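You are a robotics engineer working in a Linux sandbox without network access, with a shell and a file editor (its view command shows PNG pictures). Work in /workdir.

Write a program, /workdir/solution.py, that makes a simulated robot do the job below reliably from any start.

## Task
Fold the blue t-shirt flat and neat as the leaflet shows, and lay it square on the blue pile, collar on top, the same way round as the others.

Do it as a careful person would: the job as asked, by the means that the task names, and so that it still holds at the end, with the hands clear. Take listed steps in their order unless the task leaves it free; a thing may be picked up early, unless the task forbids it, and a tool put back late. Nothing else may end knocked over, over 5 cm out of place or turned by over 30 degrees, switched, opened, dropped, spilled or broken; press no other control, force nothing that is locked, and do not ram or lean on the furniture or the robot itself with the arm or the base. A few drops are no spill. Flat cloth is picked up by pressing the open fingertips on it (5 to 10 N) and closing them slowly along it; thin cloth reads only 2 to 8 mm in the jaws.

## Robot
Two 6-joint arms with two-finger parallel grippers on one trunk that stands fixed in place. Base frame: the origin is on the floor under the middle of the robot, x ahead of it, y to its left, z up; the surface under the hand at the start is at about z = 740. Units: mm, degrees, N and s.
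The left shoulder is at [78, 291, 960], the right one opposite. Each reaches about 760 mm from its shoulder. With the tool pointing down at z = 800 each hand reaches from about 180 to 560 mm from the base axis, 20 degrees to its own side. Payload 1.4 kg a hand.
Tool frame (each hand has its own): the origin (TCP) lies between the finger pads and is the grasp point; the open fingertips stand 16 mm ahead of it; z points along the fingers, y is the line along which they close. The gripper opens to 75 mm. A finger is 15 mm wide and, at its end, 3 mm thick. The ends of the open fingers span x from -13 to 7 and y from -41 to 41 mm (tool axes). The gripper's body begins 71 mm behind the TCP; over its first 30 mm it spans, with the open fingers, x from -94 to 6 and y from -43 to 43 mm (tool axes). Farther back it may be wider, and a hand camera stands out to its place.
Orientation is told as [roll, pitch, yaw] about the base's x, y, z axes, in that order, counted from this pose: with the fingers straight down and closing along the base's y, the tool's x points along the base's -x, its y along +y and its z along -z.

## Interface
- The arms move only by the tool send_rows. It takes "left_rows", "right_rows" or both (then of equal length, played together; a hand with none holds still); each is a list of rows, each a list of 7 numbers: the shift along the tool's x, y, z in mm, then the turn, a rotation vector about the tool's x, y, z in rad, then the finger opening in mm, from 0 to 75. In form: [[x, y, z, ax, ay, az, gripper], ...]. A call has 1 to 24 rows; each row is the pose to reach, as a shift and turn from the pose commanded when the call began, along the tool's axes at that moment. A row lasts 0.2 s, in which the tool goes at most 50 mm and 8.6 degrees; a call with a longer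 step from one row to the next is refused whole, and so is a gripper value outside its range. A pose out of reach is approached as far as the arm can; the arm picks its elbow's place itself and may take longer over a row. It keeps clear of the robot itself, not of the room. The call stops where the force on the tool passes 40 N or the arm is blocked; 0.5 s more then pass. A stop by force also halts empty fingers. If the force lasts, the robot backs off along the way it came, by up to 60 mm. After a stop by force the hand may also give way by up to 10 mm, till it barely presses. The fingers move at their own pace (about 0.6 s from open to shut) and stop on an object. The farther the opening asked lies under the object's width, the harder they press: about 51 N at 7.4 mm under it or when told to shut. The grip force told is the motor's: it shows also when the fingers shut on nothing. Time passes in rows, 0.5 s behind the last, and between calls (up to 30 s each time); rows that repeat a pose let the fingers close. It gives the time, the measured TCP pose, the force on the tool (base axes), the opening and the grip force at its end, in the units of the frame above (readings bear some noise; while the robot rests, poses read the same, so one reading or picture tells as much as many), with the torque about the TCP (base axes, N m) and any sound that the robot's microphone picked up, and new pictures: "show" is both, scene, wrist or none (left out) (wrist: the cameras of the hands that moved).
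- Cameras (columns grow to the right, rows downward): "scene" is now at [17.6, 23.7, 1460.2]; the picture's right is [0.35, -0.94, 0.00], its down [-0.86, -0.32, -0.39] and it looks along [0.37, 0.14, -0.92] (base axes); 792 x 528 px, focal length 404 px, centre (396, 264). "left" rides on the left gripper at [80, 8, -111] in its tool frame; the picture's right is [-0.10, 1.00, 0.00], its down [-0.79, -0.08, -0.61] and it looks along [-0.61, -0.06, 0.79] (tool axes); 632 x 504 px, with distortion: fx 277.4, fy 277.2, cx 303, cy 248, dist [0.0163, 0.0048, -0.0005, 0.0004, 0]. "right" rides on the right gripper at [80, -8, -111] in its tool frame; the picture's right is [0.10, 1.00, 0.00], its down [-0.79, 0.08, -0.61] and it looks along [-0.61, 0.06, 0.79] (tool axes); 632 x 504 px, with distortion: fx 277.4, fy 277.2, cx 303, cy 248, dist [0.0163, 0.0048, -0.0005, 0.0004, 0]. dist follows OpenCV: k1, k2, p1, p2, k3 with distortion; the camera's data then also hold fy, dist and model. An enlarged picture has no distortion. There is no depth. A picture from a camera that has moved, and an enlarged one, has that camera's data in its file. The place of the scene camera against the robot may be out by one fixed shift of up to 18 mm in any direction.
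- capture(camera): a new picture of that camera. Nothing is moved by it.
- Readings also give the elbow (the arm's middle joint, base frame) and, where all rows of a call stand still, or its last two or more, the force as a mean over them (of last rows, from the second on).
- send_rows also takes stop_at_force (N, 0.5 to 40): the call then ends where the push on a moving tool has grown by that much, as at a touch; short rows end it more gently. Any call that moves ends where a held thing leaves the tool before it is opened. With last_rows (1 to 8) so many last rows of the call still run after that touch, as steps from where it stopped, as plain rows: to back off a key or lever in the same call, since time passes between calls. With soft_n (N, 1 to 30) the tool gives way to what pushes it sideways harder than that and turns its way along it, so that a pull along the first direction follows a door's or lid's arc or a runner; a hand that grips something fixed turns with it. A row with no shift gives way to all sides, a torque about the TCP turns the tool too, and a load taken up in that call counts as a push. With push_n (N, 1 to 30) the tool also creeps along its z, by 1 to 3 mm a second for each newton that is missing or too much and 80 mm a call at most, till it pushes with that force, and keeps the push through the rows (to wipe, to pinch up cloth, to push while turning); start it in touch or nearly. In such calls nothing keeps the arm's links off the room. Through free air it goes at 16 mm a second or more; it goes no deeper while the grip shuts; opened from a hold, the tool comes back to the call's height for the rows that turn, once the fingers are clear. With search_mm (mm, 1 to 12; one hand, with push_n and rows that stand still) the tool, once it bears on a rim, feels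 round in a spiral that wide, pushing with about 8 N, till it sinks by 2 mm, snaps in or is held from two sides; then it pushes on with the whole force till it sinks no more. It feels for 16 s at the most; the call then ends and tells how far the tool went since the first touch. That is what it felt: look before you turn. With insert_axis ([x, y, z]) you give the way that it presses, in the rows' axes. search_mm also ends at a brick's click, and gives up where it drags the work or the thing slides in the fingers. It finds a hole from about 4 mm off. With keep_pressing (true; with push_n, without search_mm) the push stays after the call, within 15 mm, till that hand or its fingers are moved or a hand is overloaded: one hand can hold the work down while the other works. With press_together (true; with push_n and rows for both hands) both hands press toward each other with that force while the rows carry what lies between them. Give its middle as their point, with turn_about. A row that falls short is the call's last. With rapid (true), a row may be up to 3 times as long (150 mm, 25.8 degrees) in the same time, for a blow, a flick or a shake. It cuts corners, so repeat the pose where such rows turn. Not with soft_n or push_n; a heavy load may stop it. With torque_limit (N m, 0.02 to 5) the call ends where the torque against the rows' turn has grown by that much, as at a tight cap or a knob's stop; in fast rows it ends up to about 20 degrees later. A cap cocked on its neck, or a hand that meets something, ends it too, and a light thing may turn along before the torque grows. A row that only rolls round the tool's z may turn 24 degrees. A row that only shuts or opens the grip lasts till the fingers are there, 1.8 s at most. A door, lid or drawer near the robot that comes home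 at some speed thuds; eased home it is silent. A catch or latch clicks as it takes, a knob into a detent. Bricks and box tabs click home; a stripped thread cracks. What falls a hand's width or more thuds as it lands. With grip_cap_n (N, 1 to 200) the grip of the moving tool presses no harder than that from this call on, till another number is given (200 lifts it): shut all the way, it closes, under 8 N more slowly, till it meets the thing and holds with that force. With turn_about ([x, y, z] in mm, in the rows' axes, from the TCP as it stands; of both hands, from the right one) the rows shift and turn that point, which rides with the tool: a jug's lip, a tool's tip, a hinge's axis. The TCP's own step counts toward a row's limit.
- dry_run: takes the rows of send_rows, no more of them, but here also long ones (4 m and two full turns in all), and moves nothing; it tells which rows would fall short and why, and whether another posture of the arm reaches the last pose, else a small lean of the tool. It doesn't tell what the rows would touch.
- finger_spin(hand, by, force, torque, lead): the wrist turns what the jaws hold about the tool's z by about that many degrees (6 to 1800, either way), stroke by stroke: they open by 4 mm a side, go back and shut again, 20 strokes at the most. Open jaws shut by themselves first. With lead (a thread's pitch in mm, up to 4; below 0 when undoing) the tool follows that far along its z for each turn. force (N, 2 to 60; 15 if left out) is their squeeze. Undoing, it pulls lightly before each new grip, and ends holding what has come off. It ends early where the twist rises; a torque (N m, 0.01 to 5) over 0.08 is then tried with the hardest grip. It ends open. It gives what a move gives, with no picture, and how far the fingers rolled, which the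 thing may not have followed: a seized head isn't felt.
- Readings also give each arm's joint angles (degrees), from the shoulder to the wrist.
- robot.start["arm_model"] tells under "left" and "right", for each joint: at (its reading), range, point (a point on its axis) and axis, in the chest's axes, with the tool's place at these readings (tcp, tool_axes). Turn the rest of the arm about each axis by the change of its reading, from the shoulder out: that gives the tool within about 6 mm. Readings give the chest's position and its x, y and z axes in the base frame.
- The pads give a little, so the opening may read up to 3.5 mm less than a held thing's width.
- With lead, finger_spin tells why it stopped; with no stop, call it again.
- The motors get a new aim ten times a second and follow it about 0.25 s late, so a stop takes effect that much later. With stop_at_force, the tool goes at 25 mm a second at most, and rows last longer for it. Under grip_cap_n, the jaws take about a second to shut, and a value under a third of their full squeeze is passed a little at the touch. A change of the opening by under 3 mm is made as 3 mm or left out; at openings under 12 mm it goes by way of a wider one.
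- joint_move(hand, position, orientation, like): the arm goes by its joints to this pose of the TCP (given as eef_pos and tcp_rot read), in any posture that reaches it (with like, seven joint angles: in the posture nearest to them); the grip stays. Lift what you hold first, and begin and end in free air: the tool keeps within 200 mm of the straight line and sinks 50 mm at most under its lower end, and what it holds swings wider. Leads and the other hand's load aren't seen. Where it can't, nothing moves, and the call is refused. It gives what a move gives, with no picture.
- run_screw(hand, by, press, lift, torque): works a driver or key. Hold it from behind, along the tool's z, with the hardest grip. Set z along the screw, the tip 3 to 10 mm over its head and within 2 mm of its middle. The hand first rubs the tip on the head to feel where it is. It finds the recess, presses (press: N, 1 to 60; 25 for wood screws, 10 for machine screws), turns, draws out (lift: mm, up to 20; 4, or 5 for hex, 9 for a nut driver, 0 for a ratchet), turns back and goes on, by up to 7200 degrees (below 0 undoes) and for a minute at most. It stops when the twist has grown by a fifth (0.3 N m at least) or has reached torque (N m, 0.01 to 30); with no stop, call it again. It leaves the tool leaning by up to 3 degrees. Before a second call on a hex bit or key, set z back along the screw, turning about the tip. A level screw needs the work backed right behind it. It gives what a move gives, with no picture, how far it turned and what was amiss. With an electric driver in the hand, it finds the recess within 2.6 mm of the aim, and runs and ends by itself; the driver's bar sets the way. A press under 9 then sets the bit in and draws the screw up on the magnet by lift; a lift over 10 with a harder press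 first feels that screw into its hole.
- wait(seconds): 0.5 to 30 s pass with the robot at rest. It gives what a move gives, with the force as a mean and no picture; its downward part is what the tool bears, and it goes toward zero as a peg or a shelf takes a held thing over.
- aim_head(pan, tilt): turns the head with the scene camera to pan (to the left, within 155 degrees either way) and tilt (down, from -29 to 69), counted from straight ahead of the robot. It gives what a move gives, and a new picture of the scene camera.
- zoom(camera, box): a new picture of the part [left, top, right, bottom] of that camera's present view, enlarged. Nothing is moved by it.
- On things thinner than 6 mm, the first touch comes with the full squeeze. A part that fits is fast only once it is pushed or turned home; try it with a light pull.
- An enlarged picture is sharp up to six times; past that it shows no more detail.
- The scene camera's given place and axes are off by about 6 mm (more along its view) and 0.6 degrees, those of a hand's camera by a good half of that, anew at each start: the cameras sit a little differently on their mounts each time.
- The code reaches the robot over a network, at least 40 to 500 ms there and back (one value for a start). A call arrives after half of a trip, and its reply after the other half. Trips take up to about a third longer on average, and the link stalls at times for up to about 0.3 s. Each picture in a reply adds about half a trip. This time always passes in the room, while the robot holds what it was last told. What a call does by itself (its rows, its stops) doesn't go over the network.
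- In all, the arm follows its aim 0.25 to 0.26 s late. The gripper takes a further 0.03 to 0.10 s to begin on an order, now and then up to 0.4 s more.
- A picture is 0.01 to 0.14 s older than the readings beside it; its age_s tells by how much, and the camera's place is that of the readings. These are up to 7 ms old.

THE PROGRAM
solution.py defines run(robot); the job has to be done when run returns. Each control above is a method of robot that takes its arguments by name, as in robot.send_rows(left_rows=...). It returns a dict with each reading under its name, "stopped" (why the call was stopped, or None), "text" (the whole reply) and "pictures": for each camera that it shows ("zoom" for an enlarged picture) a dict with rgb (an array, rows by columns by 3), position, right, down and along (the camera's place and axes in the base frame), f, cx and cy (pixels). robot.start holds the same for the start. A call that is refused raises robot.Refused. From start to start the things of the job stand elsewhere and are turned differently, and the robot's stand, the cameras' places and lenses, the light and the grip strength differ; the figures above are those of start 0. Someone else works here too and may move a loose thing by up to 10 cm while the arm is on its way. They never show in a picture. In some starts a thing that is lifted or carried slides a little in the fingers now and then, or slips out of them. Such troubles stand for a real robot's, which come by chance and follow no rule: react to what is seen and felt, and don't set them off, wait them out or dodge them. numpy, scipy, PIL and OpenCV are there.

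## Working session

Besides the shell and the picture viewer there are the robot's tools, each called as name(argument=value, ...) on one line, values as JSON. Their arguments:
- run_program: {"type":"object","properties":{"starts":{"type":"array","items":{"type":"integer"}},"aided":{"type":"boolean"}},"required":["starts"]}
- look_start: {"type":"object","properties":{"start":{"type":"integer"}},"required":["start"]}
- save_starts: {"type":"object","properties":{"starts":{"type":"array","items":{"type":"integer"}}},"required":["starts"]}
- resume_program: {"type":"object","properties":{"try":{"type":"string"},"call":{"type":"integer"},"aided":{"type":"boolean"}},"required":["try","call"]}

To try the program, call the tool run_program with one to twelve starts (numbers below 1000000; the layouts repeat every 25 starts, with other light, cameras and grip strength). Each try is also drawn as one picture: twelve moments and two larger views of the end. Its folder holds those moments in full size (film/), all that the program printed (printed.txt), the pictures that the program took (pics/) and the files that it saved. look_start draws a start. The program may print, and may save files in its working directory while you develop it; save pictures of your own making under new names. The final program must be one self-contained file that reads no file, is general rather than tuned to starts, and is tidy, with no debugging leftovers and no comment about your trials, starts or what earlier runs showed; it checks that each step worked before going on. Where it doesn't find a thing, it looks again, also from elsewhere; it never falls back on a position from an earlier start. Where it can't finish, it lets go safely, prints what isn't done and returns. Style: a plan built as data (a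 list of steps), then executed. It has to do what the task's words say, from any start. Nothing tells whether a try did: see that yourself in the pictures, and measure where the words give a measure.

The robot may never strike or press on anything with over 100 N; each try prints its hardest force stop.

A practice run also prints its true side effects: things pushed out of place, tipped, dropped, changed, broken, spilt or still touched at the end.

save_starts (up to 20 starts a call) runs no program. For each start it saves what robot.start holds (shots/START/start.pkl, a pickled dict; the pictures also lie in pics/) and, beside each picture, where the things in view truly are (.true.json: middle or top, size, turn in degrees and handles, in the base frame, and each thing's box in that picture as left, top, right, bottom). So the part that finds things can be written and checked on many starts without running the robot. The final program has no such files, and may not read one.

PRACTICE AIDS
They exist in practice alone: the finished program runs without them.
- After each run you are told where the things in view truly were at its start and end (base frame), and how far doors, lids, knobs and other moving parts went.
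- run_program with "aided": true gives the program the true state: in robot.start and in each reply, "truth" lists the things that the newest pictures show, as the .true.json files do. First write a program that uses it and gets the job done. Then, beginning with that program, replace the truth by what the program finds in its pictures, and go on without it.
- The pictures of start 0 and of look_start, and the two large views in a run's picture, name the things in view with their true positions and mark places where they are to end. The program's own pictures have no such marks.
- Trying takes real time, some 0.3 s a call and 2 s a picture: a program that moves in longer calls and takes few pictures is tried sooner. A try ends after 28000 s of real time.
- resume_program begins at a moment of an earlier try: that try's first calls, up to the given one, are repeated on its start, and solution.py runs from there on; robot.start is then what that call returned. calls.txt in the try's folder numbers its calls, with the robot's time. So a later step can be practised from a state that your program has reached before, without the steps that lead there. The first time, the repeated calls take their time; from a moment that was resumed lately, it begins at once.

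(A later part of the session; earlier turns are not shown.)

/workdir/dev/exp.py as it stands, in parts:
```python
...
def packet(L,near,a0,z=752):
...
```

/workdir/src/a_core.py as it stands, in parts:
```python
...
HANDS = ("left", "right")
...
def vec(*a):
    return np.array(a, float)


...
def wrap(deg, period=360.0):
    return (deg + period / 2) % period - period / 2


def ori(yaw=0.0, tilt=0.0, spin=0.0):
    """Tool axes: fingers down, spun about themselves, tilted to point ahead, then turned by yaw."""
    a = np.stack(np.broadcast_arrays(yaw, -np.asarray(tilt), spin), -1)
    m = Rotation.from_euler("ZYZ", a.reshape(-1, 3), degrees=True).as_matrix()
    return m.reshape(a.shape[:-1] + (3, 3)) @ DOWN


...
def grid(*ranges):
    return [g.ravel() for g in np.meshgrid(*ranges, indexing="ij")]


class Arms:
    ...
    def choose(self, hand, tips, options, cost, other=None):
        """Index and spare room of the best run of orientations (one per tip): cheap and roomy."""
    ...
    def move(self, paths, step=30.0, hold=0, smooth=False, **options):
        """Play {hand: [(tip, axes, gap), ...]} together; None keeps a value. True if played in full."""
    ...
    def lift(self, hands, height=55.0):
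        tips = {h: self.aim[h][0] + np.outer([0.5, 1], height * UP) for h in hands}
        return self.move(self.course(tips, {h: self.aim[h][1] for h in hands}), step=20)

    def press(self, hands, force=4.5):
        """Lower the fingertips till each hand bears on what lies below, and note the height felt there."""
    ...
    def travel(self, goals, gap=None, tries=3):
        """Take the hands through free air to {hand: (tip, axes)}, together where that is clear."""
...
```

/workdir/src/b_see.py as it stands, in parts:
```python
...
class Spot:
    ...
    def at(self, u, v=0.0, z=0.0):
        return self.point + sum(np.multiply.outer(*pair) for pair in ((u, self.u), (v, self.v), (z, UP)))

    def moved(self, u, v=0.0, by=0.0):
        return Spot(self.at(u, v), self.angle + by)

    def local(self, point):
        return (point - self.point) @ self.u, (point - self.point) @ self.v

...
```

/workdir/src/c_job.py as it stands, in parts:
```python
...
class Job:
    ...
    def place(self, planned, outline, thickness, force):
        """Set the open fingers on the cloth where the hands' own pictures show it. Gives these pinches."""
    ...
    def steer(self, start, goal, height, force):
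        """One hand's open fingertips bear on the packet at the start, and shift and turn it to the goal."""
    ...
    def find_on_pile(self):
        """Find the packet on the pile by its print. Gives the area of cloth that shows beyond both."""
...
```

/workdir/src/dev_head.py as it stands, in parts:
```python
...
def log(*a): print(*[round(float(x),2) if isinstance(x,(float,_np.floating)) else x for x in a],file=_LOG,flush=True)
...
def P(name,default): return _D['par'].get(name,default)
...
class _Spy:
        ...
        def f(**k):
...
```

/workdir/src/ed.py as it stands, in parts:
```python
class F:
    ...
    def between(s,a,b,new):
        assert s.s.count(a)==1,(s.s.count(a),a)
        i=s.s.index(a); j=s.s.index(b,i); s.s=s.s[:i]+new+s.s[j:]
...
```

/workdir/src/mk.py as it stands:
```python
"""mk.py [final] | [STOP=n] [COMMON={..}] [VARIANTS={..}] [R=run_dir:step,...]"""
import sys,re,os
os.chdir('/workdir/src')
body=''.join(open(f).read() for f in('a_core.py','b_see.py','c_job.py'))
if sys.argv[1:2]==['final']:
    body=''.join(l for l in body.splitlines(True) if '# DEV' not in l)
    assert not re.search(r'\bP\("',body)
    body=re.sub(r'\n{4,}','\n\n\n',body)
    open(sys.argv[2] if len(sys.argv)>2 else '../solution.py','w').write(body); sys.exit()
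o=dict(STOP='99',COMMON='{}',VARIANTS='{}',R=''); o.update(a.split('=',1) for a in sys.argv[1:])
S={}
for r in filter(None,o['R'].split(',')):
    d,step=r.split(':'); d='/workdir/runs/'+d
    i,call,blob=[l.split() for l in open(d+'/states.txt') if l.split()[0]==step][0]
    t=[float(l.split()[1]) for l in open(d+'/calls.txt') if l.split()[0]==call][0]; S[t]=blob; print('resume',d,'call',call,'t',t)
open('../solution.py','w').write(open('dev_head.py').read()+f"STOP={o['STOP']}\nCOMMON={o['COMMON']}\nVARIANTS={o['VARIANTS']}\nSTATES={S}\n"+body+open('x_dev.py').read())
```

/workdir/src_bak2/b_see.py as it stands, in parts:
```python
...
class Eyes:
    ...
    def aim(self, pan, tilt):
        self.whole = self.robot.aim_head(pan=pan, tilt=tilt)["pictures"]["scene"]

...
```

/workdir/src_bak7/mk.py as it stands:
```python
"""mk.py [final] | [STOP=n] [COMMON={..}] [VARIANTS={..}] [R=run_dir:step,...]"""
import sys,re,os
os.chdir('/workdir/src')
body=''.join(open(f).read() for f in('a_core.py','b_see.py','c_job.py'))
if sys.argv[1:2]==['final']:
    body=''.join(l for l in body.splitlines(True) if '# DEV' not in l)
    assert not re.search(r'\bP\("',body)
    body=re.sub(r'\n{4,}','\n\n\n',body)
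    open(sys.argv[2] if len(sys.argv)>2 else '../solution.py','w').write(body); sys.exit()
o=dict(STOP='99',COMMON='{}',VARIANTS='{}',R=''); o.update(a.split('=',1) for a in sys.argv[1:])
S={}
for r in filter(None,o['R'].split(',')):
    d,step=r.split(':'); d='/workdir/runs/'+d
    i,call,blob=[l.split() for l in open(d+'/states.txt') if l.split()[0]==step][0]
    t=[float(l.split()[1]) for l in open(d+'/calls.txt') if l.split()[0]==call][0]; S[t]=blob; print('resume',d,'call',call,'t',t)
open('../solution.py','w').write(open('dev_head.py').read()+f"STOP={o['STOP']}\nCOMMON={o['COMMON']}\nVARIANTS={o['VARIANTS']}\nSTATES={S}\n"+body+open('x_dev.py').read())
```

```bash
cd /workdir/src; sed -n 250,388p c_job.py; python3 op.py 052 v; cat ../runs/052_start233/log.txt | cut -c1-200 | head -90
```

```text
            log("LOST", holding, place, early)  # DEV
            if arms.move({h: path[place::-1] if early else path[place:] for h, path in whole.items()}) and not early:
                return
        raise Missed("the cloth was not carried all the way")

    def carry(self, tips, **options):
        """Carry the pinched cloth along {hand: tips}."""
        self.play(self.arms.course(tips, {h: self.arms.aim[h][1] for h in tips}), **options)

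    def abreast(self, stations, apart):
        """Poses of two hands that face each other and close along u, at stations (spot, height, pitch, give).

        The hands lean away from the robot, by the same angle times each station's give, as far as reach asks."""
        tilts, best = np.arange(10, 56, 5.0), None
        tips = {h: np.array([spot.at(0, v * SIDE[h], z) for (spot, z, *_), v in zip(stations, apart)]) for h in HANDS}
        for lean in range(0, 61, 10):
            axes = {h: np.stack([turn(spot.v, pitch - give * lean) @ ori(np.clip(spot.angle, -14, 20) - 90 * SIDE[h], tilts)
                                 for spot, _, pitch, give in stations], 1) for h in HANDS}
            (left, left_balls), (right, right_balls) = (self.arms.slack(h, tips[h], axes[h]) for h in HANDS)
            room = np.minimum(np.minimum.outer(left.min(-1), right.min(-1)),
                              arm_gap(left_balls[:, None], right_balls).min(-1) - 10)
            merit = np.minimum(room, 12) - 0.1 * (np.add.outer(abs(tilts - 30), abs(tilts - 30)) + lean)
            picks = np.unravel_index(merit.argmax(), merit.shape)
            if best is None or merit.max() > best[0]:
                best = merit.max(), {h: list(zip(tips[h], axes[h][i], repeat(None))) for h, i in zip(HANDS, picks)}
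                note = tilts[list(picks)], lean, round(room[picks])  # DEV
        log("abreast", *note[:2], "room", note[2])  # DEV
        return best[1]

    def let_go(self, sweeps, opening):
        """Open, stroke the pinched part flat, and go on upward so that it cannot fall back."""
        arms = self.arms
        tips = {h: arms.aim[h][0] + (arms.droop(h, opening) - arms.droop(h, 0)) * UP for h in sweeps}
        arms.move({h: [(tips[h], None, opening)] * 2 + [(tips[h] + by, None, None), (tips[h] + 1.7 * by + 16 * UP, None, None)]
                   for h, by in sweeps.items()}, step=12)
        arms.lift(list(sweeps), 45)

    def lay(self, tips, sweeps, opening, wanted=None):
        """Carry the cloth along {hand: tips} and leave it there."""
        count = len(next(iter(tips.values())))
        poses = self.arms.course({h: np.r_[tips[h], [tips[h][-1] + 1.4 * sweeps[h]]] for h in tips},
                                 wanted or {h: self.arms.aim[h][1] for h in tips},
                                 np.minimum(np.arange(1, count + 2) / count, 1))
        self.play({h: poses[h][:-1] for h in poses})
        self.let_go(sweeps, opening)

    def withdraw(self):
        """Put down what is held, open the hands and take them out of the way."""
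        arms = self.arms
        holding = [h for h in HANDS if arms.holds(h) and arms.aim[h][0][2] > TABLE + 90]
        if holding:
            arms.move(arms.course({h: np.linspace(arms.aim[h][0], (*arms.aim[h][0][:2], TABLE + 80), 6)[1:] for h in holding},
                                  {h: arms.aim[h][1] for h in holding}))
        arms.shift(dict.fromkeys(HANDS, 0 * UP), gap=30, hold=2)
        if low := [h for h in HANDS if arms.aim[h][0][2] < TABLE + 110]:
            arms.lift(low, 70)
        arms.travel(PARK)

    # ------------------------------------------------------------ sides and sleeves in

    def fold_side(self, order):
        """One hand takes the sleeve and the other the side by the hem; both lay them over the back."""
        side, shirt = self.first_side * order, self.shirt
        far, near = HANDS[::side]
        inward, outward = shirt.angle - 90 * side, shirt.v * side
        spots = {**SPREAD, **self.loose}
        (u, v), cuff = spots["hem"], shirt.at(*spots["sleeve"] * vec(1, side))
        corner = shirt.at(max(u, 190 - shirt.at(0, v * side)[0]), v * side)
        hem = self.grip_at(near, corner, inward, 34, P("NL", [0]), 20, 0, self.grip_at(far, cuff, inward, 30, [3], 45, 18))
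        parts = {"sleeve": (far, self.grip_at(far, cuff, inward, 30, [3], 45, 18, hem)), "hem": (near, hem)}
        grips = dict(parts[name] for name in self.loose)
        self.hover(grips, 4)
        for h in reversed(grips):       # the hem first: a miss there shifts the cloth
            self.pinch({h: grips[h]}, shirt.at(*self.outline[self.outline[:, 1] * side > 105].T), 4, P("NF", 8.5) if h == near else 5.5)
        # The first side also draws the shirt toward the middle, where both hands reach the second.
        pull = max(np.interp(shirt.point[0], (180, 250), (-5, 20)) - side * shirt.point[1], 0) * (order > 0 and len(grips) > 1)
        t, tips = np.linspace(0, np.pi, P("N", 32) + 1)[1:], {}
        log("folding", self.creases["sleeve"] + 2 * side, self.creases["hem"])  # DEV
        arcs = {far: (2 * (spots["sleeve"][1] - self.creases["sleeve"] - 2 * side), P("HF", 118), 55 if side > 0 else 15),
                near: (2 * (v - self.creases["hem"]), P("HN", 46), 10)}
        for h in grips:
            way, arch, clear = arcs[h]
            height = np.maximum(arch * np.sin(t) + 3 + 12 * t / np.pi, clear * (t < 1.5) * (pull > 8))
            start = self.arms.measured(h)[0] * (1, 1, 0) + (self.arms.ground[h] + self.arms.droop(h, 0)) * UP
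            tips[h] = start + np.outer(pull + way / 2 * (np.cos(t) - 1), outward) + np.outer(height, UP)
        if pull > 8:
            self.carry({h: np.linspace(self.arms.measured(h)[0] + 8 * UP, tips[h][0], 6) for h in tips}, step=12)
        self.shirt = shirt.moved(0, side * (pull + 8))
        self.lay(tips, {h: -outward * (25 if h == far else 20) for h in tips}, 24)

    def side_is_in(self, order):
        side = self.first_side * order
        view = self.look(self.shirt.moved(NECK / 2), 300, 320, 4)
        half = np.c_[OUTLINE[:, 0], np.minimum(OUTLINE[:, 1] * self.first_side, 88) * self.first_side]
        self.shirt, score = view.match_outline(half[half[:, 1] * side < 70], self.shirt, 110 if order > 0 else 30)
        stations = np.linspace(60, 400, 18)
        edge = view.reach(self.shirt.at(stations), self.shirt.v * side)
        log("half", self.shirt, score, edge[::2])  # DEV
        if score < 0.3:
            raise Failed("the shirt's outline is no longer recognised")
        widest = np.argmax(edge * (stations > 250))
        found = {"sleeve": (stations[widest], edge[widest] - 28), "hem": (30, min(edge[:5].max(), 165) - 31)}
        if loose := {name: spot for name, spot in found.items() if spot[1] > 105}:
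            seen = view.piece()[::4]
            self.loose = loose
            self.outline = np.r_[np.c_[self.shirt.local(seen[seen[:, 0] > view.hidden_to])], OUTLINE[OUTLINE[:, 0] == 0]]
            return False
        self.loose, self.outline = SPREAD, OUTLINE
        if order < 0:
            self.find_strip(view)
        else:       # the second side makes up for a first that came out wide or narrow
            for name, part in (("hem", edge[:6]), ("sleeve", edge[-8:-1])):
                self.creases[name] = CREASES[name] + np.clip(0.6 * (HALF_WIDTHS[name] - np.median(part)), -8, 14)
            log("creases", self.creases)  # DEV
        return True

    def find_strip(self, view=None):
        """Measure the shirt with both sides in."""
        view = view or self.look(self.shirt.moved(NECK / 2), 300, 250, 4)
        strip, widths = view.band(self.shirt, np.linspace(60, 390, 15))
        collar, _ = view.match_outline(COLLAR, strip, 50, 0, 0)
        ahead, off = strip.local(collar.point)
        hem = 100 - np.median(view.reach(strip.at(100, np.linspace(-60, 60, 7)), -strip.u))
        self.shirt = strip.moved(hem if strip.at(hem)[0] > view.hidden_to else ahead)
        self.outline = np.c_[self.shirt.local(view.piece()[::4])]
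        log("strip", self.shirt, "length", ahead + NECK - hem, "off", off, _, widths)  # DEV
        if widths.max() > 235:
            raise Failed("the sides do not lie folded in")

    def too_near(self, line):
        return line - self.shirt.at(0, vec(-70, 70))[:, 0].min()

    def draw_clear(self, line):
        """Slide the shirt away by its neck till its hem lies at this x, so that the hands have room there."""
        short = self.too_near(line)
        if short < 10:
            return
        start, choices = self.shirt.at(NECK - 26), []
        tips = self.shirt.at(*grid(NECK - 26 + vec(0, short), [0], [0, 50]))
STEP 10 set it square on the pile call 162 t 237.3 layout 8 {'SD': 10} error [  8.   -4.2 -11. ]
zoom call 163 set it square on the pile
  TRUTH c [518.0, 154.0, 795.0] own [[645.0, 175.0, 793.0], [598.0, 90.0, 786.0], [569.0, 177.0, 788.0], [523.0, 118.0, 800.0]] top 815.0 neck [611.0, 96.0, 783.0] corners [[401.0, 109.0, 795.0], [574
on pile [-56.4 -12. ] -15.21 0.86 jut 0
twirl left 20.53 first 90.0 room -33.9
  t=241.2 l aim [553.1 120.6 862.4] err [0.5 0.8 1. ] ori [90. -0. -1.] F [2.0, -0.4, 0.1] gap 74.8
  t=242.1 l aim [553.1 120.6 862.4] err [-0.5  0.3  0.4] ori [90. -0. -0.] F [-0.4, -0.3, -0.7] gap 74.8
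  t=243.0 l aim [563.9 117.6 806. ] err [-3.3  0.5 -1.6] ori [90. -0. -0.] F [1.3, -0.9, 0.6] gap 74.8
  t=243.8 l aim [563.9 117.6 802.5] err [-3.   0.9  0.2] ori [90. -0. -0.] F [-0.3, -0.6, 0.0] gap 74.8
  t=244.5 l aim [563.9 117.6 799. ] err [-2.5  1.  -0.2] ori [90. -0. -0.] F [-1.6, -0.1, 1.1] gap 74.8
  t=245.3 l aim [563.9 117.6 795.5] err [-1.7  1.2  0.2] ori [90. -0.  0.] F [-3.6, 0.5, 0.5] gap 74.8
  t=246.1 l aim [563.9 117.6 792. ] err [-2.4  0.8  1.5] ori [90. -0.  0.] F [2.2, -0.7, 3.8] gap 74.8
  t=246.8 l aim [563.9 117.6 790.2] err [-3.  -0.1  1.7] ori [90. -0.  0.] F [1.5, 0.3, 6.4] gap 74.8
  t=248.0 l aim [568.8 131.9 791.3] err [0. 0. 0.] ori [104.  -1.   2.] F [0.1, -1.3, 5.4] gap 75.1
> left hand out of reach, approached as far as the arm can: row 3 (row 3: joint 6 at its end (1 is at the shoulder); short by 7.0 mm and 6.0 degrees)
course left [-15.   0.   0.] room 2
  t=249.5 l aim [568.8 131.9 861.3] err [11.   4.7 -1.1] ori [105. -15.   3.] F [-3.7, 0.0, -0.5] gap 74.8
  t=253.1 l aim [130. 520. 965.] err [-0.4 -4.5 -6. ] ori [61.  2. -1.] F [-0.6, 0.9, -0.1] gap 74.8
  t=253.9 l aim [130. 520. 965.] err [ 0.5 -0.2 -0.8] ori [60.  0.  0.] F [-0.5, -1.0, -0.7] gap 74.8
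zoom call 176 set it square on the pile
  TRUTH c [518.0, 155.0, 794.0] own [[646.0, 176.0, 793.0], [599.0, 90.0, 786.0], [570.0, 177.0, 788.0], [524.0, 118.0, 794.0]] top 815.0 neck [614.0, 97.0, 783.0] corners [[401.0, 109.0, 795.0], [576
on pile [-55.5 -12.1] -13.67 0.85 jut 0
AGAIN set it square on the pile
twirl left 18.46 first 90.0 room -34.87
  t=258.1 l aim [553.7 122.8 862.3] err [ 0.  -0.2 -5.3] ori [90. -0. -0.] F [-2.3, 0.5, 0.4] gap 74.8
  t=258.9 l aim [553.9 122.5 857.5] err [0. 0. 0.] ori [90. -0. -0.] F [-0.8, 1.6, 0.2] gap 74.8
> left hand out of reach, approached as far as the arm can: row 1 (row 1: joint 4 at its end (1 is at the shoulder); short by 6.0 mm and 0.0 degrees)
  t=259.8 l aim [564.9 119.8 806. ] err [-2.1  1.9  0. ] ori [90. -0.  0.] F [-2.8, 0.6, -0.5] gap 74.8
  t=260.6 l aim [564.9 119.8 802.5] err [-0.3  1.1 -0.1] ori [90. -0.  0.] F [-2.9, -0.1, -0.5] gap 74.8
  t=261.3 l aim [564.9 119.8 799. ] err [-1.4  1.6 -1.5] ori [90. -0.  0.] F [-1.3, 0.6, 1.1] gap 74.8
  t=262.1 l aim [564.9 119.8 795.5] err [-1.2  1.6 -0.2] ori [90. -0.  0.] F [2.6, -1.4, 1.3] gap 74.8
  t=262.9 l aim [564.9 119.8 792. ] err [-1.3  1.1  1.5] ori [90. -0.  0.] F [1.9, -0.6, 3.3] gap 74.8
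  t=263.6 l aim [564.9 119.8 790.2] err [-1.2  1.4  2.1] ori [90. -0.  0.] F [2.7, -0.5, 6.4] gap 74.8
  t=264.8 l aim [573.5 137.9 792.2] err [0. 0. 0.] ori [104.  -0.   2.] F [2.9, -1.4, 4.8] gap 74.8
> left hand out of reach, approached as far as the arm can: row 3 (row 3: joint 6 at its end (1 is at the shoulder); short by 4.0 mm and 4.0 degrees)
course left [-15.   0.   0.] room 1
  t=266.2 l aim [573.5 137.9 862.2] err [ 5.9  3.  -2.9] ori [105. -14.   4.] F [-2.8, 1.2, 0.6] gap 74.8
  t=269.8 l aim [130. 520. 965.] err [ 2.2 -3.1 -6. ] ori [61.  1. -1.] F [0.2, -0.3, -0.6] gap 74.8
  t=270.6 l aim [130. 520. 965.] err [-0.9 -0.2 -1.9] ori [60.  0.  0.] F [-1.3, -1.0, -1.7] gap 74.8
zoom call 189 set it square on the pile
  TRUTH c [519.0, 156.0, 794.0] own [[646.0, 178.0, 793.0], [599.0, 90.0, 786.0], [570.0, 178.0, 788.0], [526.0, 119.0, 795.0]] top 815.0 neck [616.0, 100.0, 783.0] corners [[402.0, 109.0, 796.0], [57
on pile [-54.   -9.9] -12.52 0.83 jut 0
AGAIN set it square on the pile
twirl left 16.9 first 90.0 room -31.76
  t=274.4 l aim [554.7 127.  862.5] err [-0.3  4.3 -3.1] ori [90. -0. -0.] F [-2.8, 0.4, -0.5] gap 74.8
  t=275.2 l aim [554.7 127.  862.5] err [-0.6  3.1 -2.3] ori [90. -0. -0.] F [0.4, -0.6, 0.4] gap 74.8
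> left hand out of reach, approached as far as the arm can: row 1 (row 1: joint 4 at its end (1 is at the shoulder); short by 6.0 mm and 0.0 degrees)
  t=276.1 l aim [565.2 124.3 806. ] err [-3.   4.3 -2.2] ori [90. -0. -0.] F [-1.4, 1.3, 0.7] gap 74.8
  t=276.9 l aim [565.2 124.3 802.5] err [-3.9  3.8 -3. ] ori [90. -0. -0.] F [0.4, -0.3, 0.7] gap 74.8
  t=277.7 l aim [565.2 124.3 799. ] err [-3.1  3.9 -1.9] ori [90. -0.  0.] F [-0.4, 0.4, 1.5] gap 74.8
  t=278.4 l aim [565.2 124.3 795.5] err [-4.4  2.8 -2.5] ori [90. -0.  0.] F [1.5, 1.1, 5.4] gap 74.8
  t=280.1 l aim [582.4 144.2 795.5] err [-9.5  0.7 -2.5] ori [105.  -1.   2.] F [-3.2, -1.7, 1.9] gap 74.8
course left [-15. -15. -15.] room 15
  t=281.5 l aim [582.4 144.2 865.5] err [-4.   5.2 -6.9] ori [ 89. -17. -12.] F [0.3, 0.7, -0.1] gap 74.8
  t=284.9 l aim [130. 520. 965.] err [ 6.9 15.1 -3.4] ori [59.  0.  0.] F [0.5, 0.7, 0.5] gap 74.8
  t=285.6 l aim [130. 520. 965.] err [-1.3 -0.3 -0.4] ori [60. -0. -0.] F [0.6, 1.2, -0.1] gap 74.8
zoom call 200 set it square on the pile
  TRUTH c [520.0, 156.0, 794.0] own [[646.0, 179.0, 793.0], [599.0, 90.0, 786.0], [571.0, 178.0, 788.0], [526.0, 119.0, 795.0]] top 815.0 neck [617.0, 103.0, 783.0] corners [[402.0, 109.0, 798.0], [58
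on pile [-51.2  -6.3] -10.82 0.83 jut 0
AGAIN set it square on the pile
twirl left 14.6 first 90.0 room -28.05
  t=289.6 l aim [556.1 134.  863.7] err [-4.7 -2.1 -0.5] ori [90. -1.  0.] F [-2.3, 0.8, -0.3] gap 74.8
  t=290.4 l aim [556.1 134.  863.7] err [-1.6 -1.1 -0.4] ori [90. -0. -0.] F [-1.2, 0.3, 0.7] gap 74.8
  t=291.3 l aim [563.  132.3 806. ] err [ 1.4 -1.7  0. ] ori [90. -0. -0.] F [0.4, 0.5, 0.6] gap 74.8
  t=292.1 l aim [563.  132.3 802.5] err [ 1.  -1.6 -0.6] ori [90. -0.  0.] F [-1.0, 0.1, 0.2] gap 74.8
  t=292.8 l aim [563.  132.3 799. ] err [ 1.2 -1.   1.5] ori [90. -0. -0.] F [0.6, -1.5, 1.7] gap 74.8
  t=293.6 l aim [563.  132.3 795.5] err [ 0.4 -0.3 -0.1] ori [90. -0.  0.] F [-1.5, 0.2, 1.3] gap 74.8
  t=294.4 l aim [563.  132.3 792. ] err [ 0.5 -1.4  1.5] ori [90. -0.  0.] F [2.2, -1.0, 3.8] gap 74.8
  t=295.1 l aim [563.  132.3 790.2] err [ 0.1 -1.4  3.3] ori [90. -0. -0.] F [2.9, -0.5, 3.8] gap 74.8
  t=296.0 l aim [563.  132.3 788.5] err [-0.  -1.1  4.3] ori [90. -0. -0.] F [-2.5, 0.2, 2.6] gap 74.8
  t=296.8 l aim [563.  132.3 786.8] err [ 0.2 -1.6  5.8] ori [90. -0.  0.] F [-1.9, -0.2, 3.1] gap 74.8
  t=297.5 l aim [563.  132.3 785. ] err [ 0.2 -1.1  7.3] ori [90. -0.  0.] F [1.0, -0.4, 6.1] gap 74.8
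  t=298.9 l aim [575.3 145.9 785. ] err [-10.1  -4.6   5.4] ori [104.  -0.   2.] F [-0.9, -0.3, 7.0] gap 75.1
course left [-15.   0.   0.] room 1
  t=300.2 l aim [575.3 145.9 855. ] err [ 1.3 -0.9  0.9] ori [105. -14.   4.] F [-0.1, 0.7, -0.7] gap 74.8
  t=303.8 l aim [130. 520. 965.] err [ 1.8 -4.2  2.9] ori [60.  0. -0.] F [-0.1, 0.3, -0.6] gap 74.8
zoom call 215 set it square on the pile
  TRUTH c [519.0, 156.0, 794.0] own [[646.0, 179.0, 793.0], [599.0, 90.0, 786.0], [570.0, 178.0, 788.0], [526.0, 119.0, 794.0]] top 815.0 neck [617.0, 104.0, 783.0] corners [[402.0, 109.0, 798.0], [58
on pile [-52.1  -7.3] -10.62 0.82 jut 0Traceback (most recent call last):
  File "/workdir/src/op.py", line 8, in <module>
    pl=re.findall(r'TRUTH pile (\[.*?\]) (\S+)',S)[-1]; p=np.array(eval(pl[0]))[:2]; a=np.radians(float(pl[1])); M=np.array([[np.cos(a),np.sin(a)],[-np.sin(a),np.cos(a)]])
       ~~~~~~~~~~~~~~~~~~~~~~~~~~~~~~~~~~~~~~~~~~~^^^^
IndexError: list index out of range
```

View /workdir/runs/052_start233/film.png

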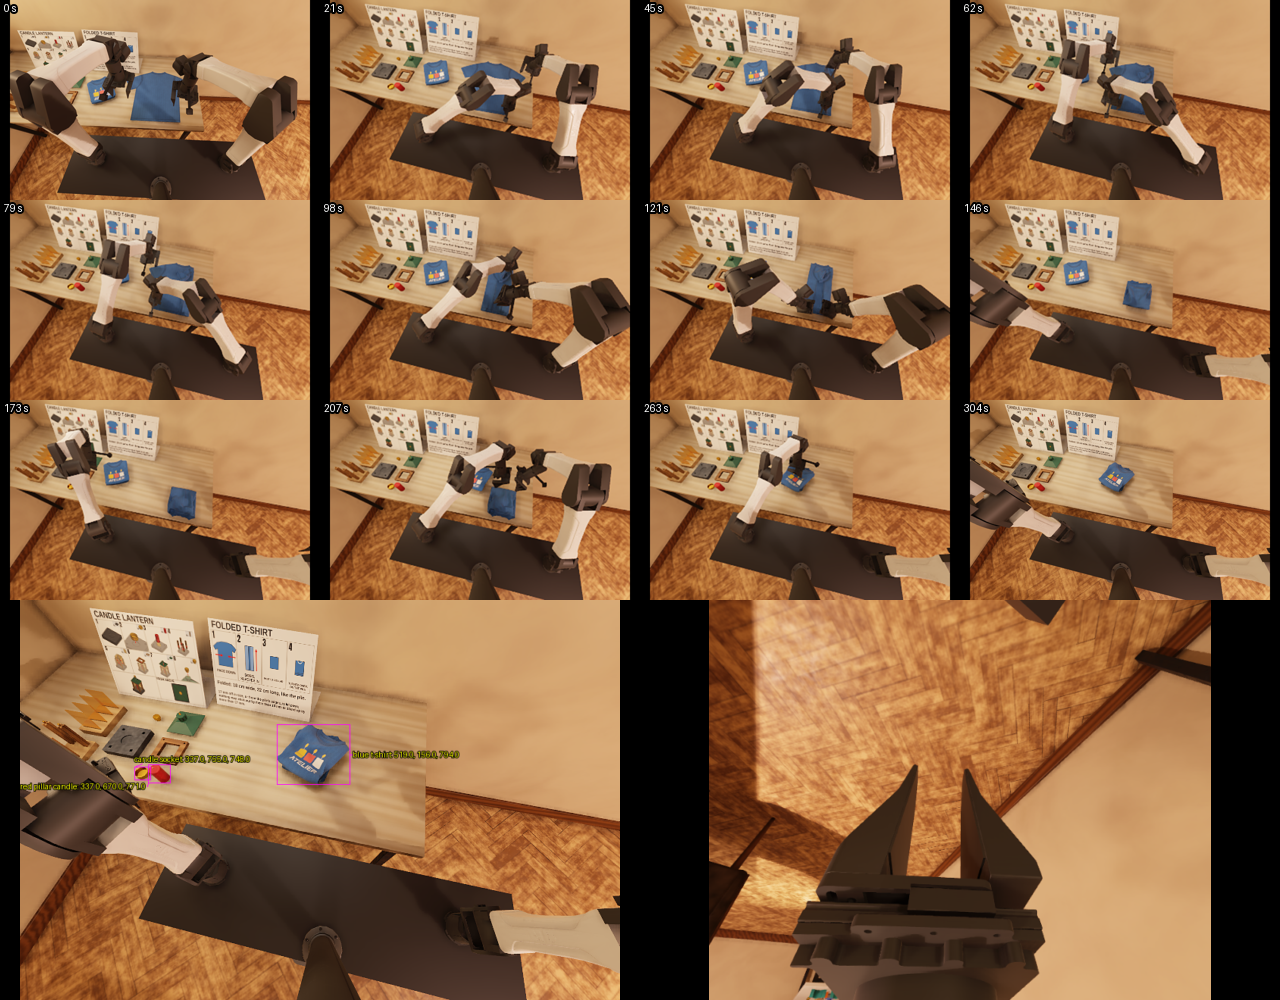

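resume_program(try="047_start217", call=130, aided=true)

```text
start 217: the program ran to its end; ended at 278 s after 43 calls; force stops 0; side effects: class pile was pushed out of place; picture: runs/053_start217/film.png
truly, at the start (base frame, mm): blue t-shirt middle [497.0, 55.0, 742.0], its own corners (two of the hem, then the upper outer ends) [[260.0, -103.0, 742.0], [272.0, 230.0, 742.0], [621.0, 303.0, 743.0], [603.0, -202.0, 743.0]], the middle of its top edge [700.0, 47.0, 742.0], 100% lying open; folded blue t-shirt middle [397.0, 413.0, 771.0], turned -96.0 degrees; folded blue t-shirt middle [407.0, 410.0, 750.0], turned -99.0 degrees
truly, at the end (base frame, mm): blue t-shirt middle [361.0, 182.0, 793.0], its own corners (two of the hem, then the upper outer ends) [[443.0, 261.0, 789.0], [479.0, 145.0, 786.0], [410.0, 236.0, 789.0], [378.0, 134.0, 794.0]], the middle of its top edge [473.0, 193.0, 783.0], 27% lying open; red pillar candle middle [337.0, 670.0, 771.0], turned 90.0 degrees; candle socket middle [337.0, 755.0, 748.0], turned 90.0 degrees; top frame middle [452.0, 710.0, 746.0], turned -90.0 degrees
The shirt is folded and lies on the pile.
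```

resume_program(try="047_start177", call=170, aided=true)

```text
start 177: the program ran to its end; ended at 290 s after 18 calls; force stops 0; side effects: class pile was pushed out of place; picture: runs/054_start177/film.png
truly, at the start (base frame, mm): blue t-shirt middle [406.0, 14.0, 742.0], its own corners (two of the hem, then the upper outer ends) [[175.0, -153.0, 742.0], [174.0, 180.0, 742.0], [519.0, 267.0, 743.0], [522.0, -238.0, 743.0]], the middle of its top edge [609.0, 15.0, 742.0], 100% lying open; folded blue t-shirt middle [356.0, 450.0, 771.0], turned -111.0 degrees; folded blue t-shirt middle [366.0, 453.0, 750.0], turned -114.0 degrees
truly, at the end (base frame, mm): blue t-shirt middle [279.0, 170.0, 796.0], its own corners (two of the hem, then the upper outer ends) [[368.0, 231.0, 783.0], [361.0, 109.0, 794.0], [317.0, 212.0, 799.0], [319.0, 136.0, 801.0]], the middle of its top edge [390.0, 161.0, 783.0], 26% lying open; red pillar candle middle [237.0, 620.0, 771.0], turned 90.0 degrees; candle socket middle [237.0, 705.0, 748.0], turned 90.0 degrees; top frame middle [352.0, 660.0, 746.0], turned -90.0 degrees; folded blue t-shirt middle [304.0, 173.0, 771.0], turned -93.0 degrees; folded blue t-shirt middle [314.0, 169.0, 750.0], turned -95.0 degrees; lantern base middle [357.0, 830.0, 752.0], turned -90.0 degrees; lantern roof middle [497.0, 660.0, 772.0], turned -90.0 degrees
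The shirt is folded and lies on the pile.
```

```bash
cd /workdir/src; for r in 053_start217 054_start177; do grep -E "TRUTH|on pile|twirl|AGAIN|STEP" ../runs/$r/log.txt | cut -c1-330; done; python3 row.py 053 10:0,10:1,10:2,10:-1 160 1.0 4; cp ../pics/m.png ../pics/m1.png;  python3 row.py 054 10:0,10:1,10:2,10:-1 160 1.0 4; python3 -c "
import cv2,numpy as np
cv2.imwrite('/workdir/pics/m.png',np.vstack([cv2.imread('/workdir/pics/m1.png'),cv2.imread('/workdir/pics/m.png')]))"
```

```text
STEP 10 set it square on the pile call 130 t 225.6 layout 17 {'SD': 10} error [ -7.6   8.8 -11. ]
  TRUTH c [361.0, 185.0, 794.0] own [[441.0, 264.0, 790.0], [480.0, 155.0, 790.0], [407.0, 240.0, 792.0], [380.0, 137.0, 794.0]] top 839.0 neck [469.0, 208.0, 785.0] corners [[270.0, 264.0, 799.0], [282.0, 87.0, 797.0], [484.0, 111.0, 803.0], [444.0, 286.0, 789.0]]
on pile [-54.5  -6.1] 13.42 0.84 jut 0
twirl left -18.12 first 10.0 room 15.0
  TRUTH c [361.0, 183.0, 793.0] own [[442.0, 262.0, 789.0], [479.0, 147.0, 786.0], [409.0, 237.0, 789.0], [378.0, 134.0, 795.0]] top 837.0 neck [472.0, 196.0, 783.0] corners [[268.0, 264.0, 796.0], [281.0, 86.0, 796.0], [480.0, 99.0, 799.0], [444.0, 281.0, 791.0]]
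on pile [-53.6  -7.9] 10.4 0.82 jut 0
AGAIN set it square on the pile
twirl left -14.04 first 10.0 room 15.0
  TRUTH c [361.0, 182.0, 793.0] own [[443.0, 261.0, 789.0], [479.0, 145.0, 786.0], [410.0, 236.0, 789.0], [378.0, 134.0, 794.0]] top 837.0 neck [472.0, 193.0, 783.0] corners [[268.0, 264.0, 796.0], [280.0, 86.0, 796.0], [480.0, 96.0, 798.0], [445.0, 279.0, 791.0]]
on pile [-53.2  -8.1] 9.63 0.82 jut 0
AGAIN set it square on the pile
twirl left -13.0 first 10.0 room 15.0
  TRUTH c [361.0, 182.0, 793.0] own [[443.0, 261.0, 789.0], [479.0, 145.0, 786.0], [410.0, 236.0, 789.0], [378.0, 134.0, 794.0]] top 837.0 neck [473.0, 193.0, 783.0] corners [[268.0, 264.0, 796.0], [280.0, 86.0, 796.0], [479.0, 96.0, 798.0], [445.0, 278.0, 792.0]]
on pile [-53.2  -8.1] 9.63 0.82 jut 0
STEP 10 set it square on the pile call 170 t 270.7 layout 2 {'SD': 10} error [  8.  -10.8 -14.7]
  TRUTH c [278.0, 168.0, 797.0] own [[367.0, 225.0, 784.0], [354.0, 104.0, 798.0], [315.0, 209.0, 803.0], [317.0, 131.0, 807.0]] top 820.0 neck [378.0, 155.0, 783.0] corners [[198.0, 251.0, 804.0], [194.0, 83.0, 799.0], [380.0, 68.0, 788.0], [380.0, 244.0, 796.0]]
  TRUTH pile [304.0, 173.0, 771.0] -3.0 0
on pile [-52.8 -16.9] -1.7 0.8 jut 0
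twirl left 2.29 first 0.0 room 15.0
  TRUTH c [279.0, 170.0, 796.0] own [[368.0, 231.0, 783.0], [361.0, 109.0, 794.0], [317.0, 212.0, 799.0], [319.0, 136.0, 801.0]] top 821.0 neck [390.0, 161.0, 783.0] corners [[197.0, 253.0, 803.0], [198.0, 82.0, 802.0], [385.0, 71.0, 790.0], [381.0, 250.0, 796.0]]
  TRUTH pile [304.0, 173.0, 771.0] -3.0 0
on pile [-50.5 -13.3] -0.76 0.85 jut 0
```

View /workdir/pics/m.png

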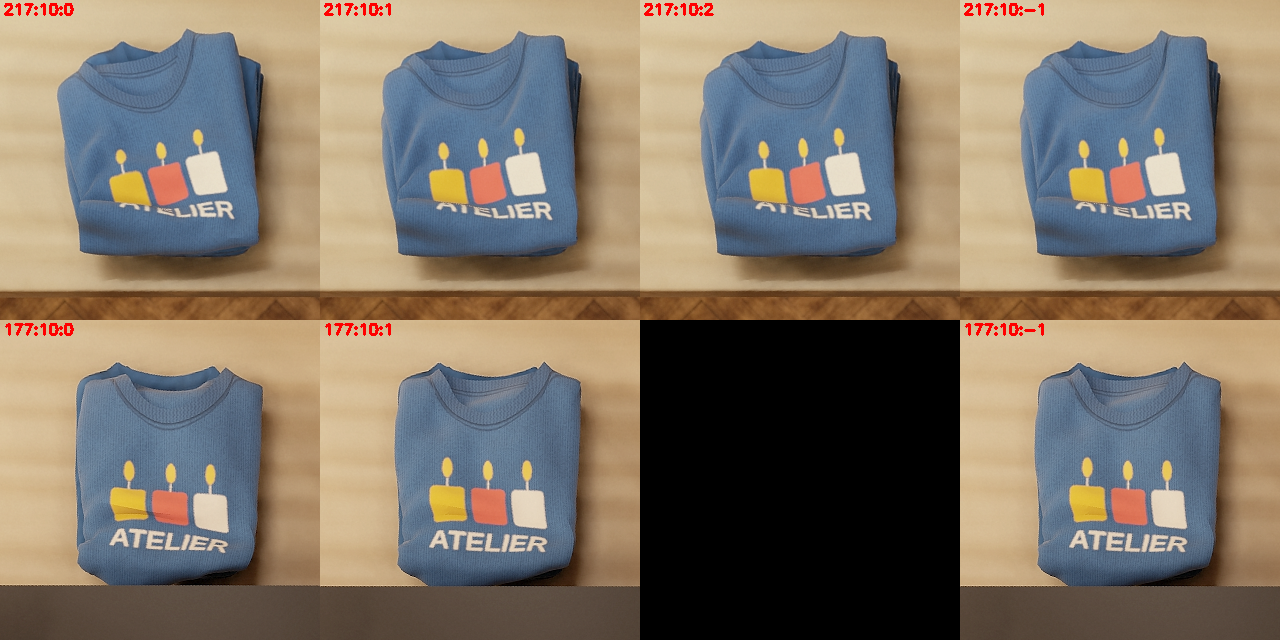

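```bash
cd /workdir/src; cat ed.py; cat > /tmp/e.py <<'EOF'
import sys; sys.path.insert(0,'/workdir/src')
from ed import F
with F('c_job.py') as f:
    f.between('    def steer(self','    def turn_round', '''    def steer(self, start, goal, height, force, tilts=(0,)):
        """One hand's open fingertips bear on the packet at the start, and shift and turn it to the goal."""
        arms, choices = self.arms, []
        share = np.r_[0, np.linspace(0, 1, 26), 1]
        tips = start.at(0, 0, height + 14) + np.outer(share, goal.point - start.point)
        tips[[0, -1], 2] += 60
        way, first, tilt = grid([-1, 1], np.arange(-180, 180, 10.0), tilts)
        by = way * (way * (goal.angle - start.angle) % 360)
        by += 0.1 * by + np.clip(by / 4, -5, 5)      # the cloth trails the fingers
        axes = ori(first[:, None] + np.outer(by, share), tilt[:, None])
        for h in HANDS:
            i, room = arms.choose(h, tips, axes, abs(by) / 10 + abs(wrap(first - start.angle, 180)) / 5 + tilt / 3)
            choices.append((min(room, 15) - abs(by[i]) / 10 - tilt[i] / 5, h, i))
        _, hand, i = max(choices)
        log("twirl", hand, by[i], "first", first[i], "tilt", tilt[i], "way", goal.point - start.point, "room", _ + abs(by[i]) / 10 + tilt[i] / 5)  # DEV
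        arms.travel({hand: (tips[0], axes[i, 0])}, {hand: 75})
        arms.move({hand: [(tips[1], None, None)]})
        arms.press([hand], force)
        tips[1:-1, 2] = arms.aim[hand][0][2]
        arms.move({hand: [(tip, a, None) for tip, a in zip(tips[1:-1], axes[i, 1:-1])]}, step=P("NS", 12), smooth=True, hold=2)
        arms.lift([hand], 70)

''')
    f.between('    def square_up(self','    def return_pile', '''    def misfit(self):
        """The packet's end that lies farther off (1 for the collar, -1 for the fold), and the pull (u, v) that it needs."""
        pulls = {end: vec(*self.packet.local(self.pile.at(95 * end))) - (95 * end, 0) for end in (1, -1)}
        pulls = {end: pull * (pull[0] * end > 0, 1) for end, pull in pulls.items()}     # cloth can't be pushed
        return max(pulls.items(), key=lambda item: abs(item[1]).max())

    def square_up(self):
        """Draw the end that lies farther off toward its place."""
        end, pull = self.misfit()
        log("misfit", end, pull)  # DEV
        if abs(pull).max() > P("SD", 15):
            start = self.packet.moved(P("SU", 65) * end)
            goal = start.moved(*np.clip(P("SG", 1.2) * pull, -30, 30), wrap(self.pile.angle - start.angle))
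            self.steer(start, goal, self.top - 14, P("SF", 4.5), (0, 15, 30))

    def is_square(self):
        return self.find_on_pile() < 300 and abs(self.misfit()[1]).max() < P("SD", 15) + 1 + 3 * self.attempt

''')
EOF
python3 /tmp/e.py; grep -n "def between" -A6 ed.py; sed -n '/def misfit/,/def return_pile/p' c_job.py; python3 mk.py STOP=10 'COMMON={"SD":10}' R=051_start233:10,047_start217:10,047_start177:10
```

```text
class F:
    def __init__(s,n): s.n='/workdir/src/'+n; s.s=open(s.n).read()
    def rep(s,a,b):
        assert s.s.count(a)==1,(s.s.count(a),a); s.s=s.s.replace(a,b)
    def between(s,a,b,new):
        assert s.s.count(a)==1,(s.s.count(a),a)
        i=s.s.index(a); j=s.s.index(b,i); s.s=s.s[:i]+new+s.s[j:]
    def __enter__(s): return s
    def __exit__(s,t,*a):
        if t is None: open(s.n,'w').write(s.s)
5:    def between(s,a,b,new):
6-        assert s.s.count(a)==1,(s.s.count(a),a)
7-        i=s.s.index(a); j=s.s.index(b,i); s.s=s.s[:i]+new+s.s[j:]
8-    def __enter__(s): return s
9-    def __exit__(s,t,*a):
10-        if t is None: open(s.n,'w').write(s.s)
    def misfit(self):
        """The packet's end that lies farther off (1 for the collar, -1 for the fold), and the pull (u, v) that it needs."""
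        pulls = {end: vec(*self.packet.local(self.pile.at(95 * end))) - (95 * end, 0) for end in (1, -1)}
        pulls = {end: pull * (pull[0] * end > 0, 1) for end, pull in pulls.items()}     # cloth can't be pushed
        return max(pulls.items(), key=lambda item: abs(item[1]).max())

    def square_up(self):
        """Draw the end that lies farther off toward its place."""
        end, pull = self.misfit()
        log("misfit", end, pull)  # DEV
        if abs(pull).max() > P("SD", 15):
            start = self.packet.moved(P("SU", 65) * end)
            goal = start.moved(*np.clip(P("SG", 1.2) * pull, -30, 30), wrap(self.pile.angle - start.angle))
            self.steer(start, goal, self.top - 14, P("SF", 4.5), (0, 15, 30))

    def is_square(self):
        return self.find_on_pile() < 300 and abs(self.misfit()[1]).max() < P("SD", 15) + 1 + 3 * self.attempt

    def return_pile(self):
resume /workdir/runs/051_start233 call 162 t 237.3
resume /workdir/runs/047_start217 call 130 t 225.6
resume /workdir/runs/047_start177 call 170 t 270.7
```

resume_program(try="051_start233", call=162, aided=true)

```text
start 233: the program ran to its end; ended at 287 s after 38 calls; force stops 0; side effects: class pile was pushed out of place; picture: runs/055_start233/film.png
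truly, at the start (base frame, mm): blue t-shirt middle [528.0, 50.0, 742.0], its own corners (two of the hem, then the upper outer ends) [[297.0, -117.0, 742.0], [297.0, 216.0, 742.0], [643.0, 302.0, 743.0], [643.0, -202.0, 743.0]], the middle of its top edge [731.0, 50.0, 742.0], 100% lying open; folded blue t-shirt middle [528.0, 471.0, 771.0], turned -62.0 degrees; folded blue t-shirt middle [535.0, 475.0, 750.0], turned -65.0 degrees
truly, at the end (base frame, mm): blue t-shirt middle [528.0, 154.0, 794.0], its own corners (two of the hem, then the upper outer ends) [[648.0, 191.0, 791.0], [615.0, 101.0, 789.0], [573.0, 182.0, 787.0], [539.0, 117.0, 795.0]], the middle of its top edge [638.0, 117.0, 783.0], 27% lying open; red pillar candle middle [337.0, 670.0, 771.0], turned 90.0 degrees; candle socket middle [337.0, 755.0, 748.0], turned 90.0 degrees; top frame middle [452.0, 710.0, 746.0], turned -90.0 degrees
The shirt is folded and lies on the pile.
```

resume_program(try="047_start217", call=130, aided=true)

```text
start 217: the program ran to its end; ended at 260 s after 28 calls; force stops 0; side effects: class pile was pushed out of place; picture: runs/056_start217/film.png
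truly, at the start (base frame, mm): blue t-shirt middle [497.0, 55.0, 742.0], its own corners (two of the hem, then the upper outer ends) [[260.0, -103.0, 742.0], [272.0, 230.0, 742.0], [621.0, 303.0, 743.0], [603.0, -202.0, 743.0]], the middle of its top edge [700.0, 47.0, 742.0], 100% lying open; folded blue t-shirt middle [397.0, 413.0, 771.0], turned -96.0 degrees; folded blue t-shirt middle [407.0, 410.0, 750.0], turned -99.0 degrees
truly, at the end (base frame, mm): blue t-shirt middle [363.0, 178.0, 793.0], its own corners (two of the hem, then the upper outer ends) [[449.0, 250.0, 790.0], [478.0, 130.0, 787.0], [415.0, 228.0, 789.0], [377.0, 128.0, 794.0]], the middle of its top edge [475.0, 185.0, 783.0], 27% lying open; red pillar candle middle [337.0, 670.0, 771.0], turned 90.0 degrees; candle socket middle [337.0, 755.0, 748.0], turned 90.0 degrees; top frame middle [452.0, 710.0, 746.0], turned -90.0 degrees
The shirt is folded and lies on the pile.
```

resume_program(try="047_start177", call=170, aided=true)

```text
start 177: the program ran to its end; ended at 289 s after 17 calls; force stops 0; side effects: class pile was pushed out of place; picture: runs/057_start177/film.png
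truly, at the start (base frame, mm): blue t-shirt middle [406.0, 14.0, 742.0], its own corners (two of the hem, then the upper outer ends) [[175.0, -153.0, 742.0], [174.0, 180.0, 742.0], [519.0, 267.0, 743.0], [522.0, -238.0, 743.0]], the middle of its top edge [609.0, 15.0, 742.0], 100% lying open; folded blue t-shirt middle [356.0, 450.0, 771.0], turned -111.0 degrees; folded blue t-shirt middle [366.0, 453.0, 750.0], turned -114.0 degrees
truly, at the end (base frame, mm): blue t-shirt middle [280.0, 172.0, 796.0], its own corners (two of the hem, then the upper outer ends) [[371.0, 238.0, 783.0], [359.0, 110.0, 793.0], [317.0, 213.0, 800.0], [320.0, 137.0, 803.0]], the middle of its top edge [393.0, 167.0, 783.0], 26% lying open; red pillar candle middle [237.0, 620.0, 771.0], turned 90.0 degrees; candle socket middle [237.0, 705.0, 748.0], turned 90.0 degrees; top frame middle [352.0, 660.0, 746.0], turned -90.0 degrees; folded blue t-shirt middle [304.0, 173.0, 771.0], turned -93.0 degrees; folded blue t-shirt middle [314.0, 169.0, 750.0], turned -95.0 degrees; lantern roof middle [497.0, 660.0, 772.0], turned -90.0 degrees; lantern base middle [357.0, 830.0, 752.0], turned -90.0 degrees
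The shirt is folded and lies on the pile.
```

```bash
cd /workdir/src; for r in 055_start233 056_start217 057_start177; do grep -E "TRUTH|on pile|twirl|AGAIN|misfit" ../runs/$r/log.txt | sed 's/own .* top/top/' | cut -c1-230; done; for r in 055 056 057; do python3 row.py $r 10:0,10:1,10:2,10:-1 150 0.9 4; cp ../pics/m.png ../pics/m$r.png; done; python3 -c "
import cv2,numpy as np
cv2.imwrite('/workdir/pics/m.png',np.vstack([cv2.imread('/workdir/pics/m%s.png'%r) for r in ('055','056','057')]))"; grep -E "TRUTH pile" ../runs/051_start233/log.txt | tail -8;
```

```text
  TRUTH c [518.0, 154.0, 795.0] top 815.0 neck [611.0, 96.0, 783.0] corners [[401.0, 109.0, 795.0], [574.0, 26.0, 783.0], [649.0, 197.0, 793.0], [470.0, 268.0, 804.0]]
on pile [-56.4 -12. ] -15.21 0.86 jut 0
misfit 1 [ 4.9 47.3]
twirl left 20.53 first -30.0 tilt 30 way [19.7 23.4  0. ] room 15.0
  TRUTH c [524.0, 152.0, 794.0] top 817.0 neck [627.0, 105.0, 783.0] corners [[408.0, 98.0, 797.0], [599.0, 30.0, 789.0], [650.0, 201.0, 791.0], [469.0, 262.0, 808.0]]
on pile [-43.  -14.4] -7.17 0.81 jut 0
AGAIN set it square on the pile
misfit 1 [-0.  27.5]
twirl left 9.68 first -20.0 tilt 30 way [10.7 28.   0. ] room 15.0
  TRUTH c [528.0, 154.0, 794.0] top 817.0 neck [635.0, 115.0, 783.0] corners [[415.0, 92.0, 799.0], [613.0, 38.0, 789.0], [650.0, 212.0, 789.0], [466.0, 260.0, 808.0]]
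on pile [-38.5 -14.6] -2.01 0.82 jut 0
AGAIN set it square on the pile
misfit 1 [-0.  15.2]
twirl left 2.71 first -20.0 tilt 30 way [ 5.  17.6  0. ] room 15.0
  TRUTH c [528.0, 154.0, 794.0] top 817.0 neck [638.0, 117.0, 783.0] corners [[417.0, 92.0, 802.0], [616.0, 40.0, 788.0], [651.0, 212.0, 789.0], [466.0, 260.0, 808.0]]
on pile [-36.6 -13.7] -1.86 0.8 jut 0
  TRUTH c [361.0, 185.0, 794.0] top 839.0 neck [469.0, 208.0, 785.0] corners [[270.0, 264.0, 799.0], [282.0, 87.0, 797.0], [484.0, 111.0, 803.0], [444.0, 286.0, 789.0]]
on pile [-54.5  -6.1] 13.42 0.84 jut 0
misfit 1 [  7.4 -32.8]
twirl left -18.12 first 10.0 tilt 0 way [ 15.3 -27.3   0. ] room 15.0
  TRUTH c [362.0, 180.0, 793.0] top 839.0 neck [473.0, 191.0, 783.0] corners [[274.0, 265.0, 799.0], [278.0, 87.0, 796.0], [479.0, 92.0, 799.0], [438.0, 285.0, 773.0]]
on pile [-53.5 -10.4] 8.74 0.82 jut 0
AGAIN set it square on the pile
misfit 1 [  8.9 -16.3]
twirl left -11.8 first 10.0 tilt 0 way [ 13.4 -17.8   0. ] room 15.0
  TRUTH c [363.0, 178.0, 793.0] top 839.0 neck [475.0, 185.0, 783.0] corners [[277.0, 265.0, 799.0], [276.0, 87.0, 796.0], [477.0, 86.0, 799.0], [442.0, 281.0, 774.0]]
on pile [-52.5 -11.1] 6.61 0.82 jut 0
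  TRUTH c [278.0, 168.0, 797.0] top 820.0 neck [378.0, 155.0, 783.0] corners [[198.0, 251.0, 804.0], [194.0, 83.0, 799.0], [380.0, 68.0, 788.0], [380.0, 244.0, 796.0]]
  TRUTH pile [304.0, 173.0, 771.0] -3.0 0
on pile [-52.8 -16.9] -1.7 0.8 jut 0
misfit 1 [ 8.3 17.3]
twirl left 2.29 first 0.0 tilt 0 way [11.  20.2  0. ] room 15.0
  TRUTH c [280.0, 172.0, 796.0] top 821.0 neck [393.0, 167.0, 783.0] corners [[198.0, 254.0, 803.0], [201.0, 83.0, 805.0], [387.0, 76.0, 790.0], [382.0, 256.0, 794.0]]
  TRUTH pile [304.0, 173.0, 771.0] -3.0 0
on pile [-47.7 -11.2] 0.7 0.85 jut 0
  TRUTH pile [528.0, 471.0, 771.0] 28.0 0
  TRUTH pile [528.0, 471.0, 771.0] 28.0 0
  TRUTH pile [528.0, 471.0, 771.0] 28.0 0
  TRUTH pile [573.0, 287.0, 771.0] 2.0 0
  TRUTH pile [549.0, 154.0, 771.0] -14.0 0
  TRUTH pile [549.0, 154.0, 771.0] -14.0 0
  TRUTH pile [549.0, 154.0, 771.0] -14.0 0
  TRUTH pile [548.0, 330.0, 771.0] 18.0 0
```

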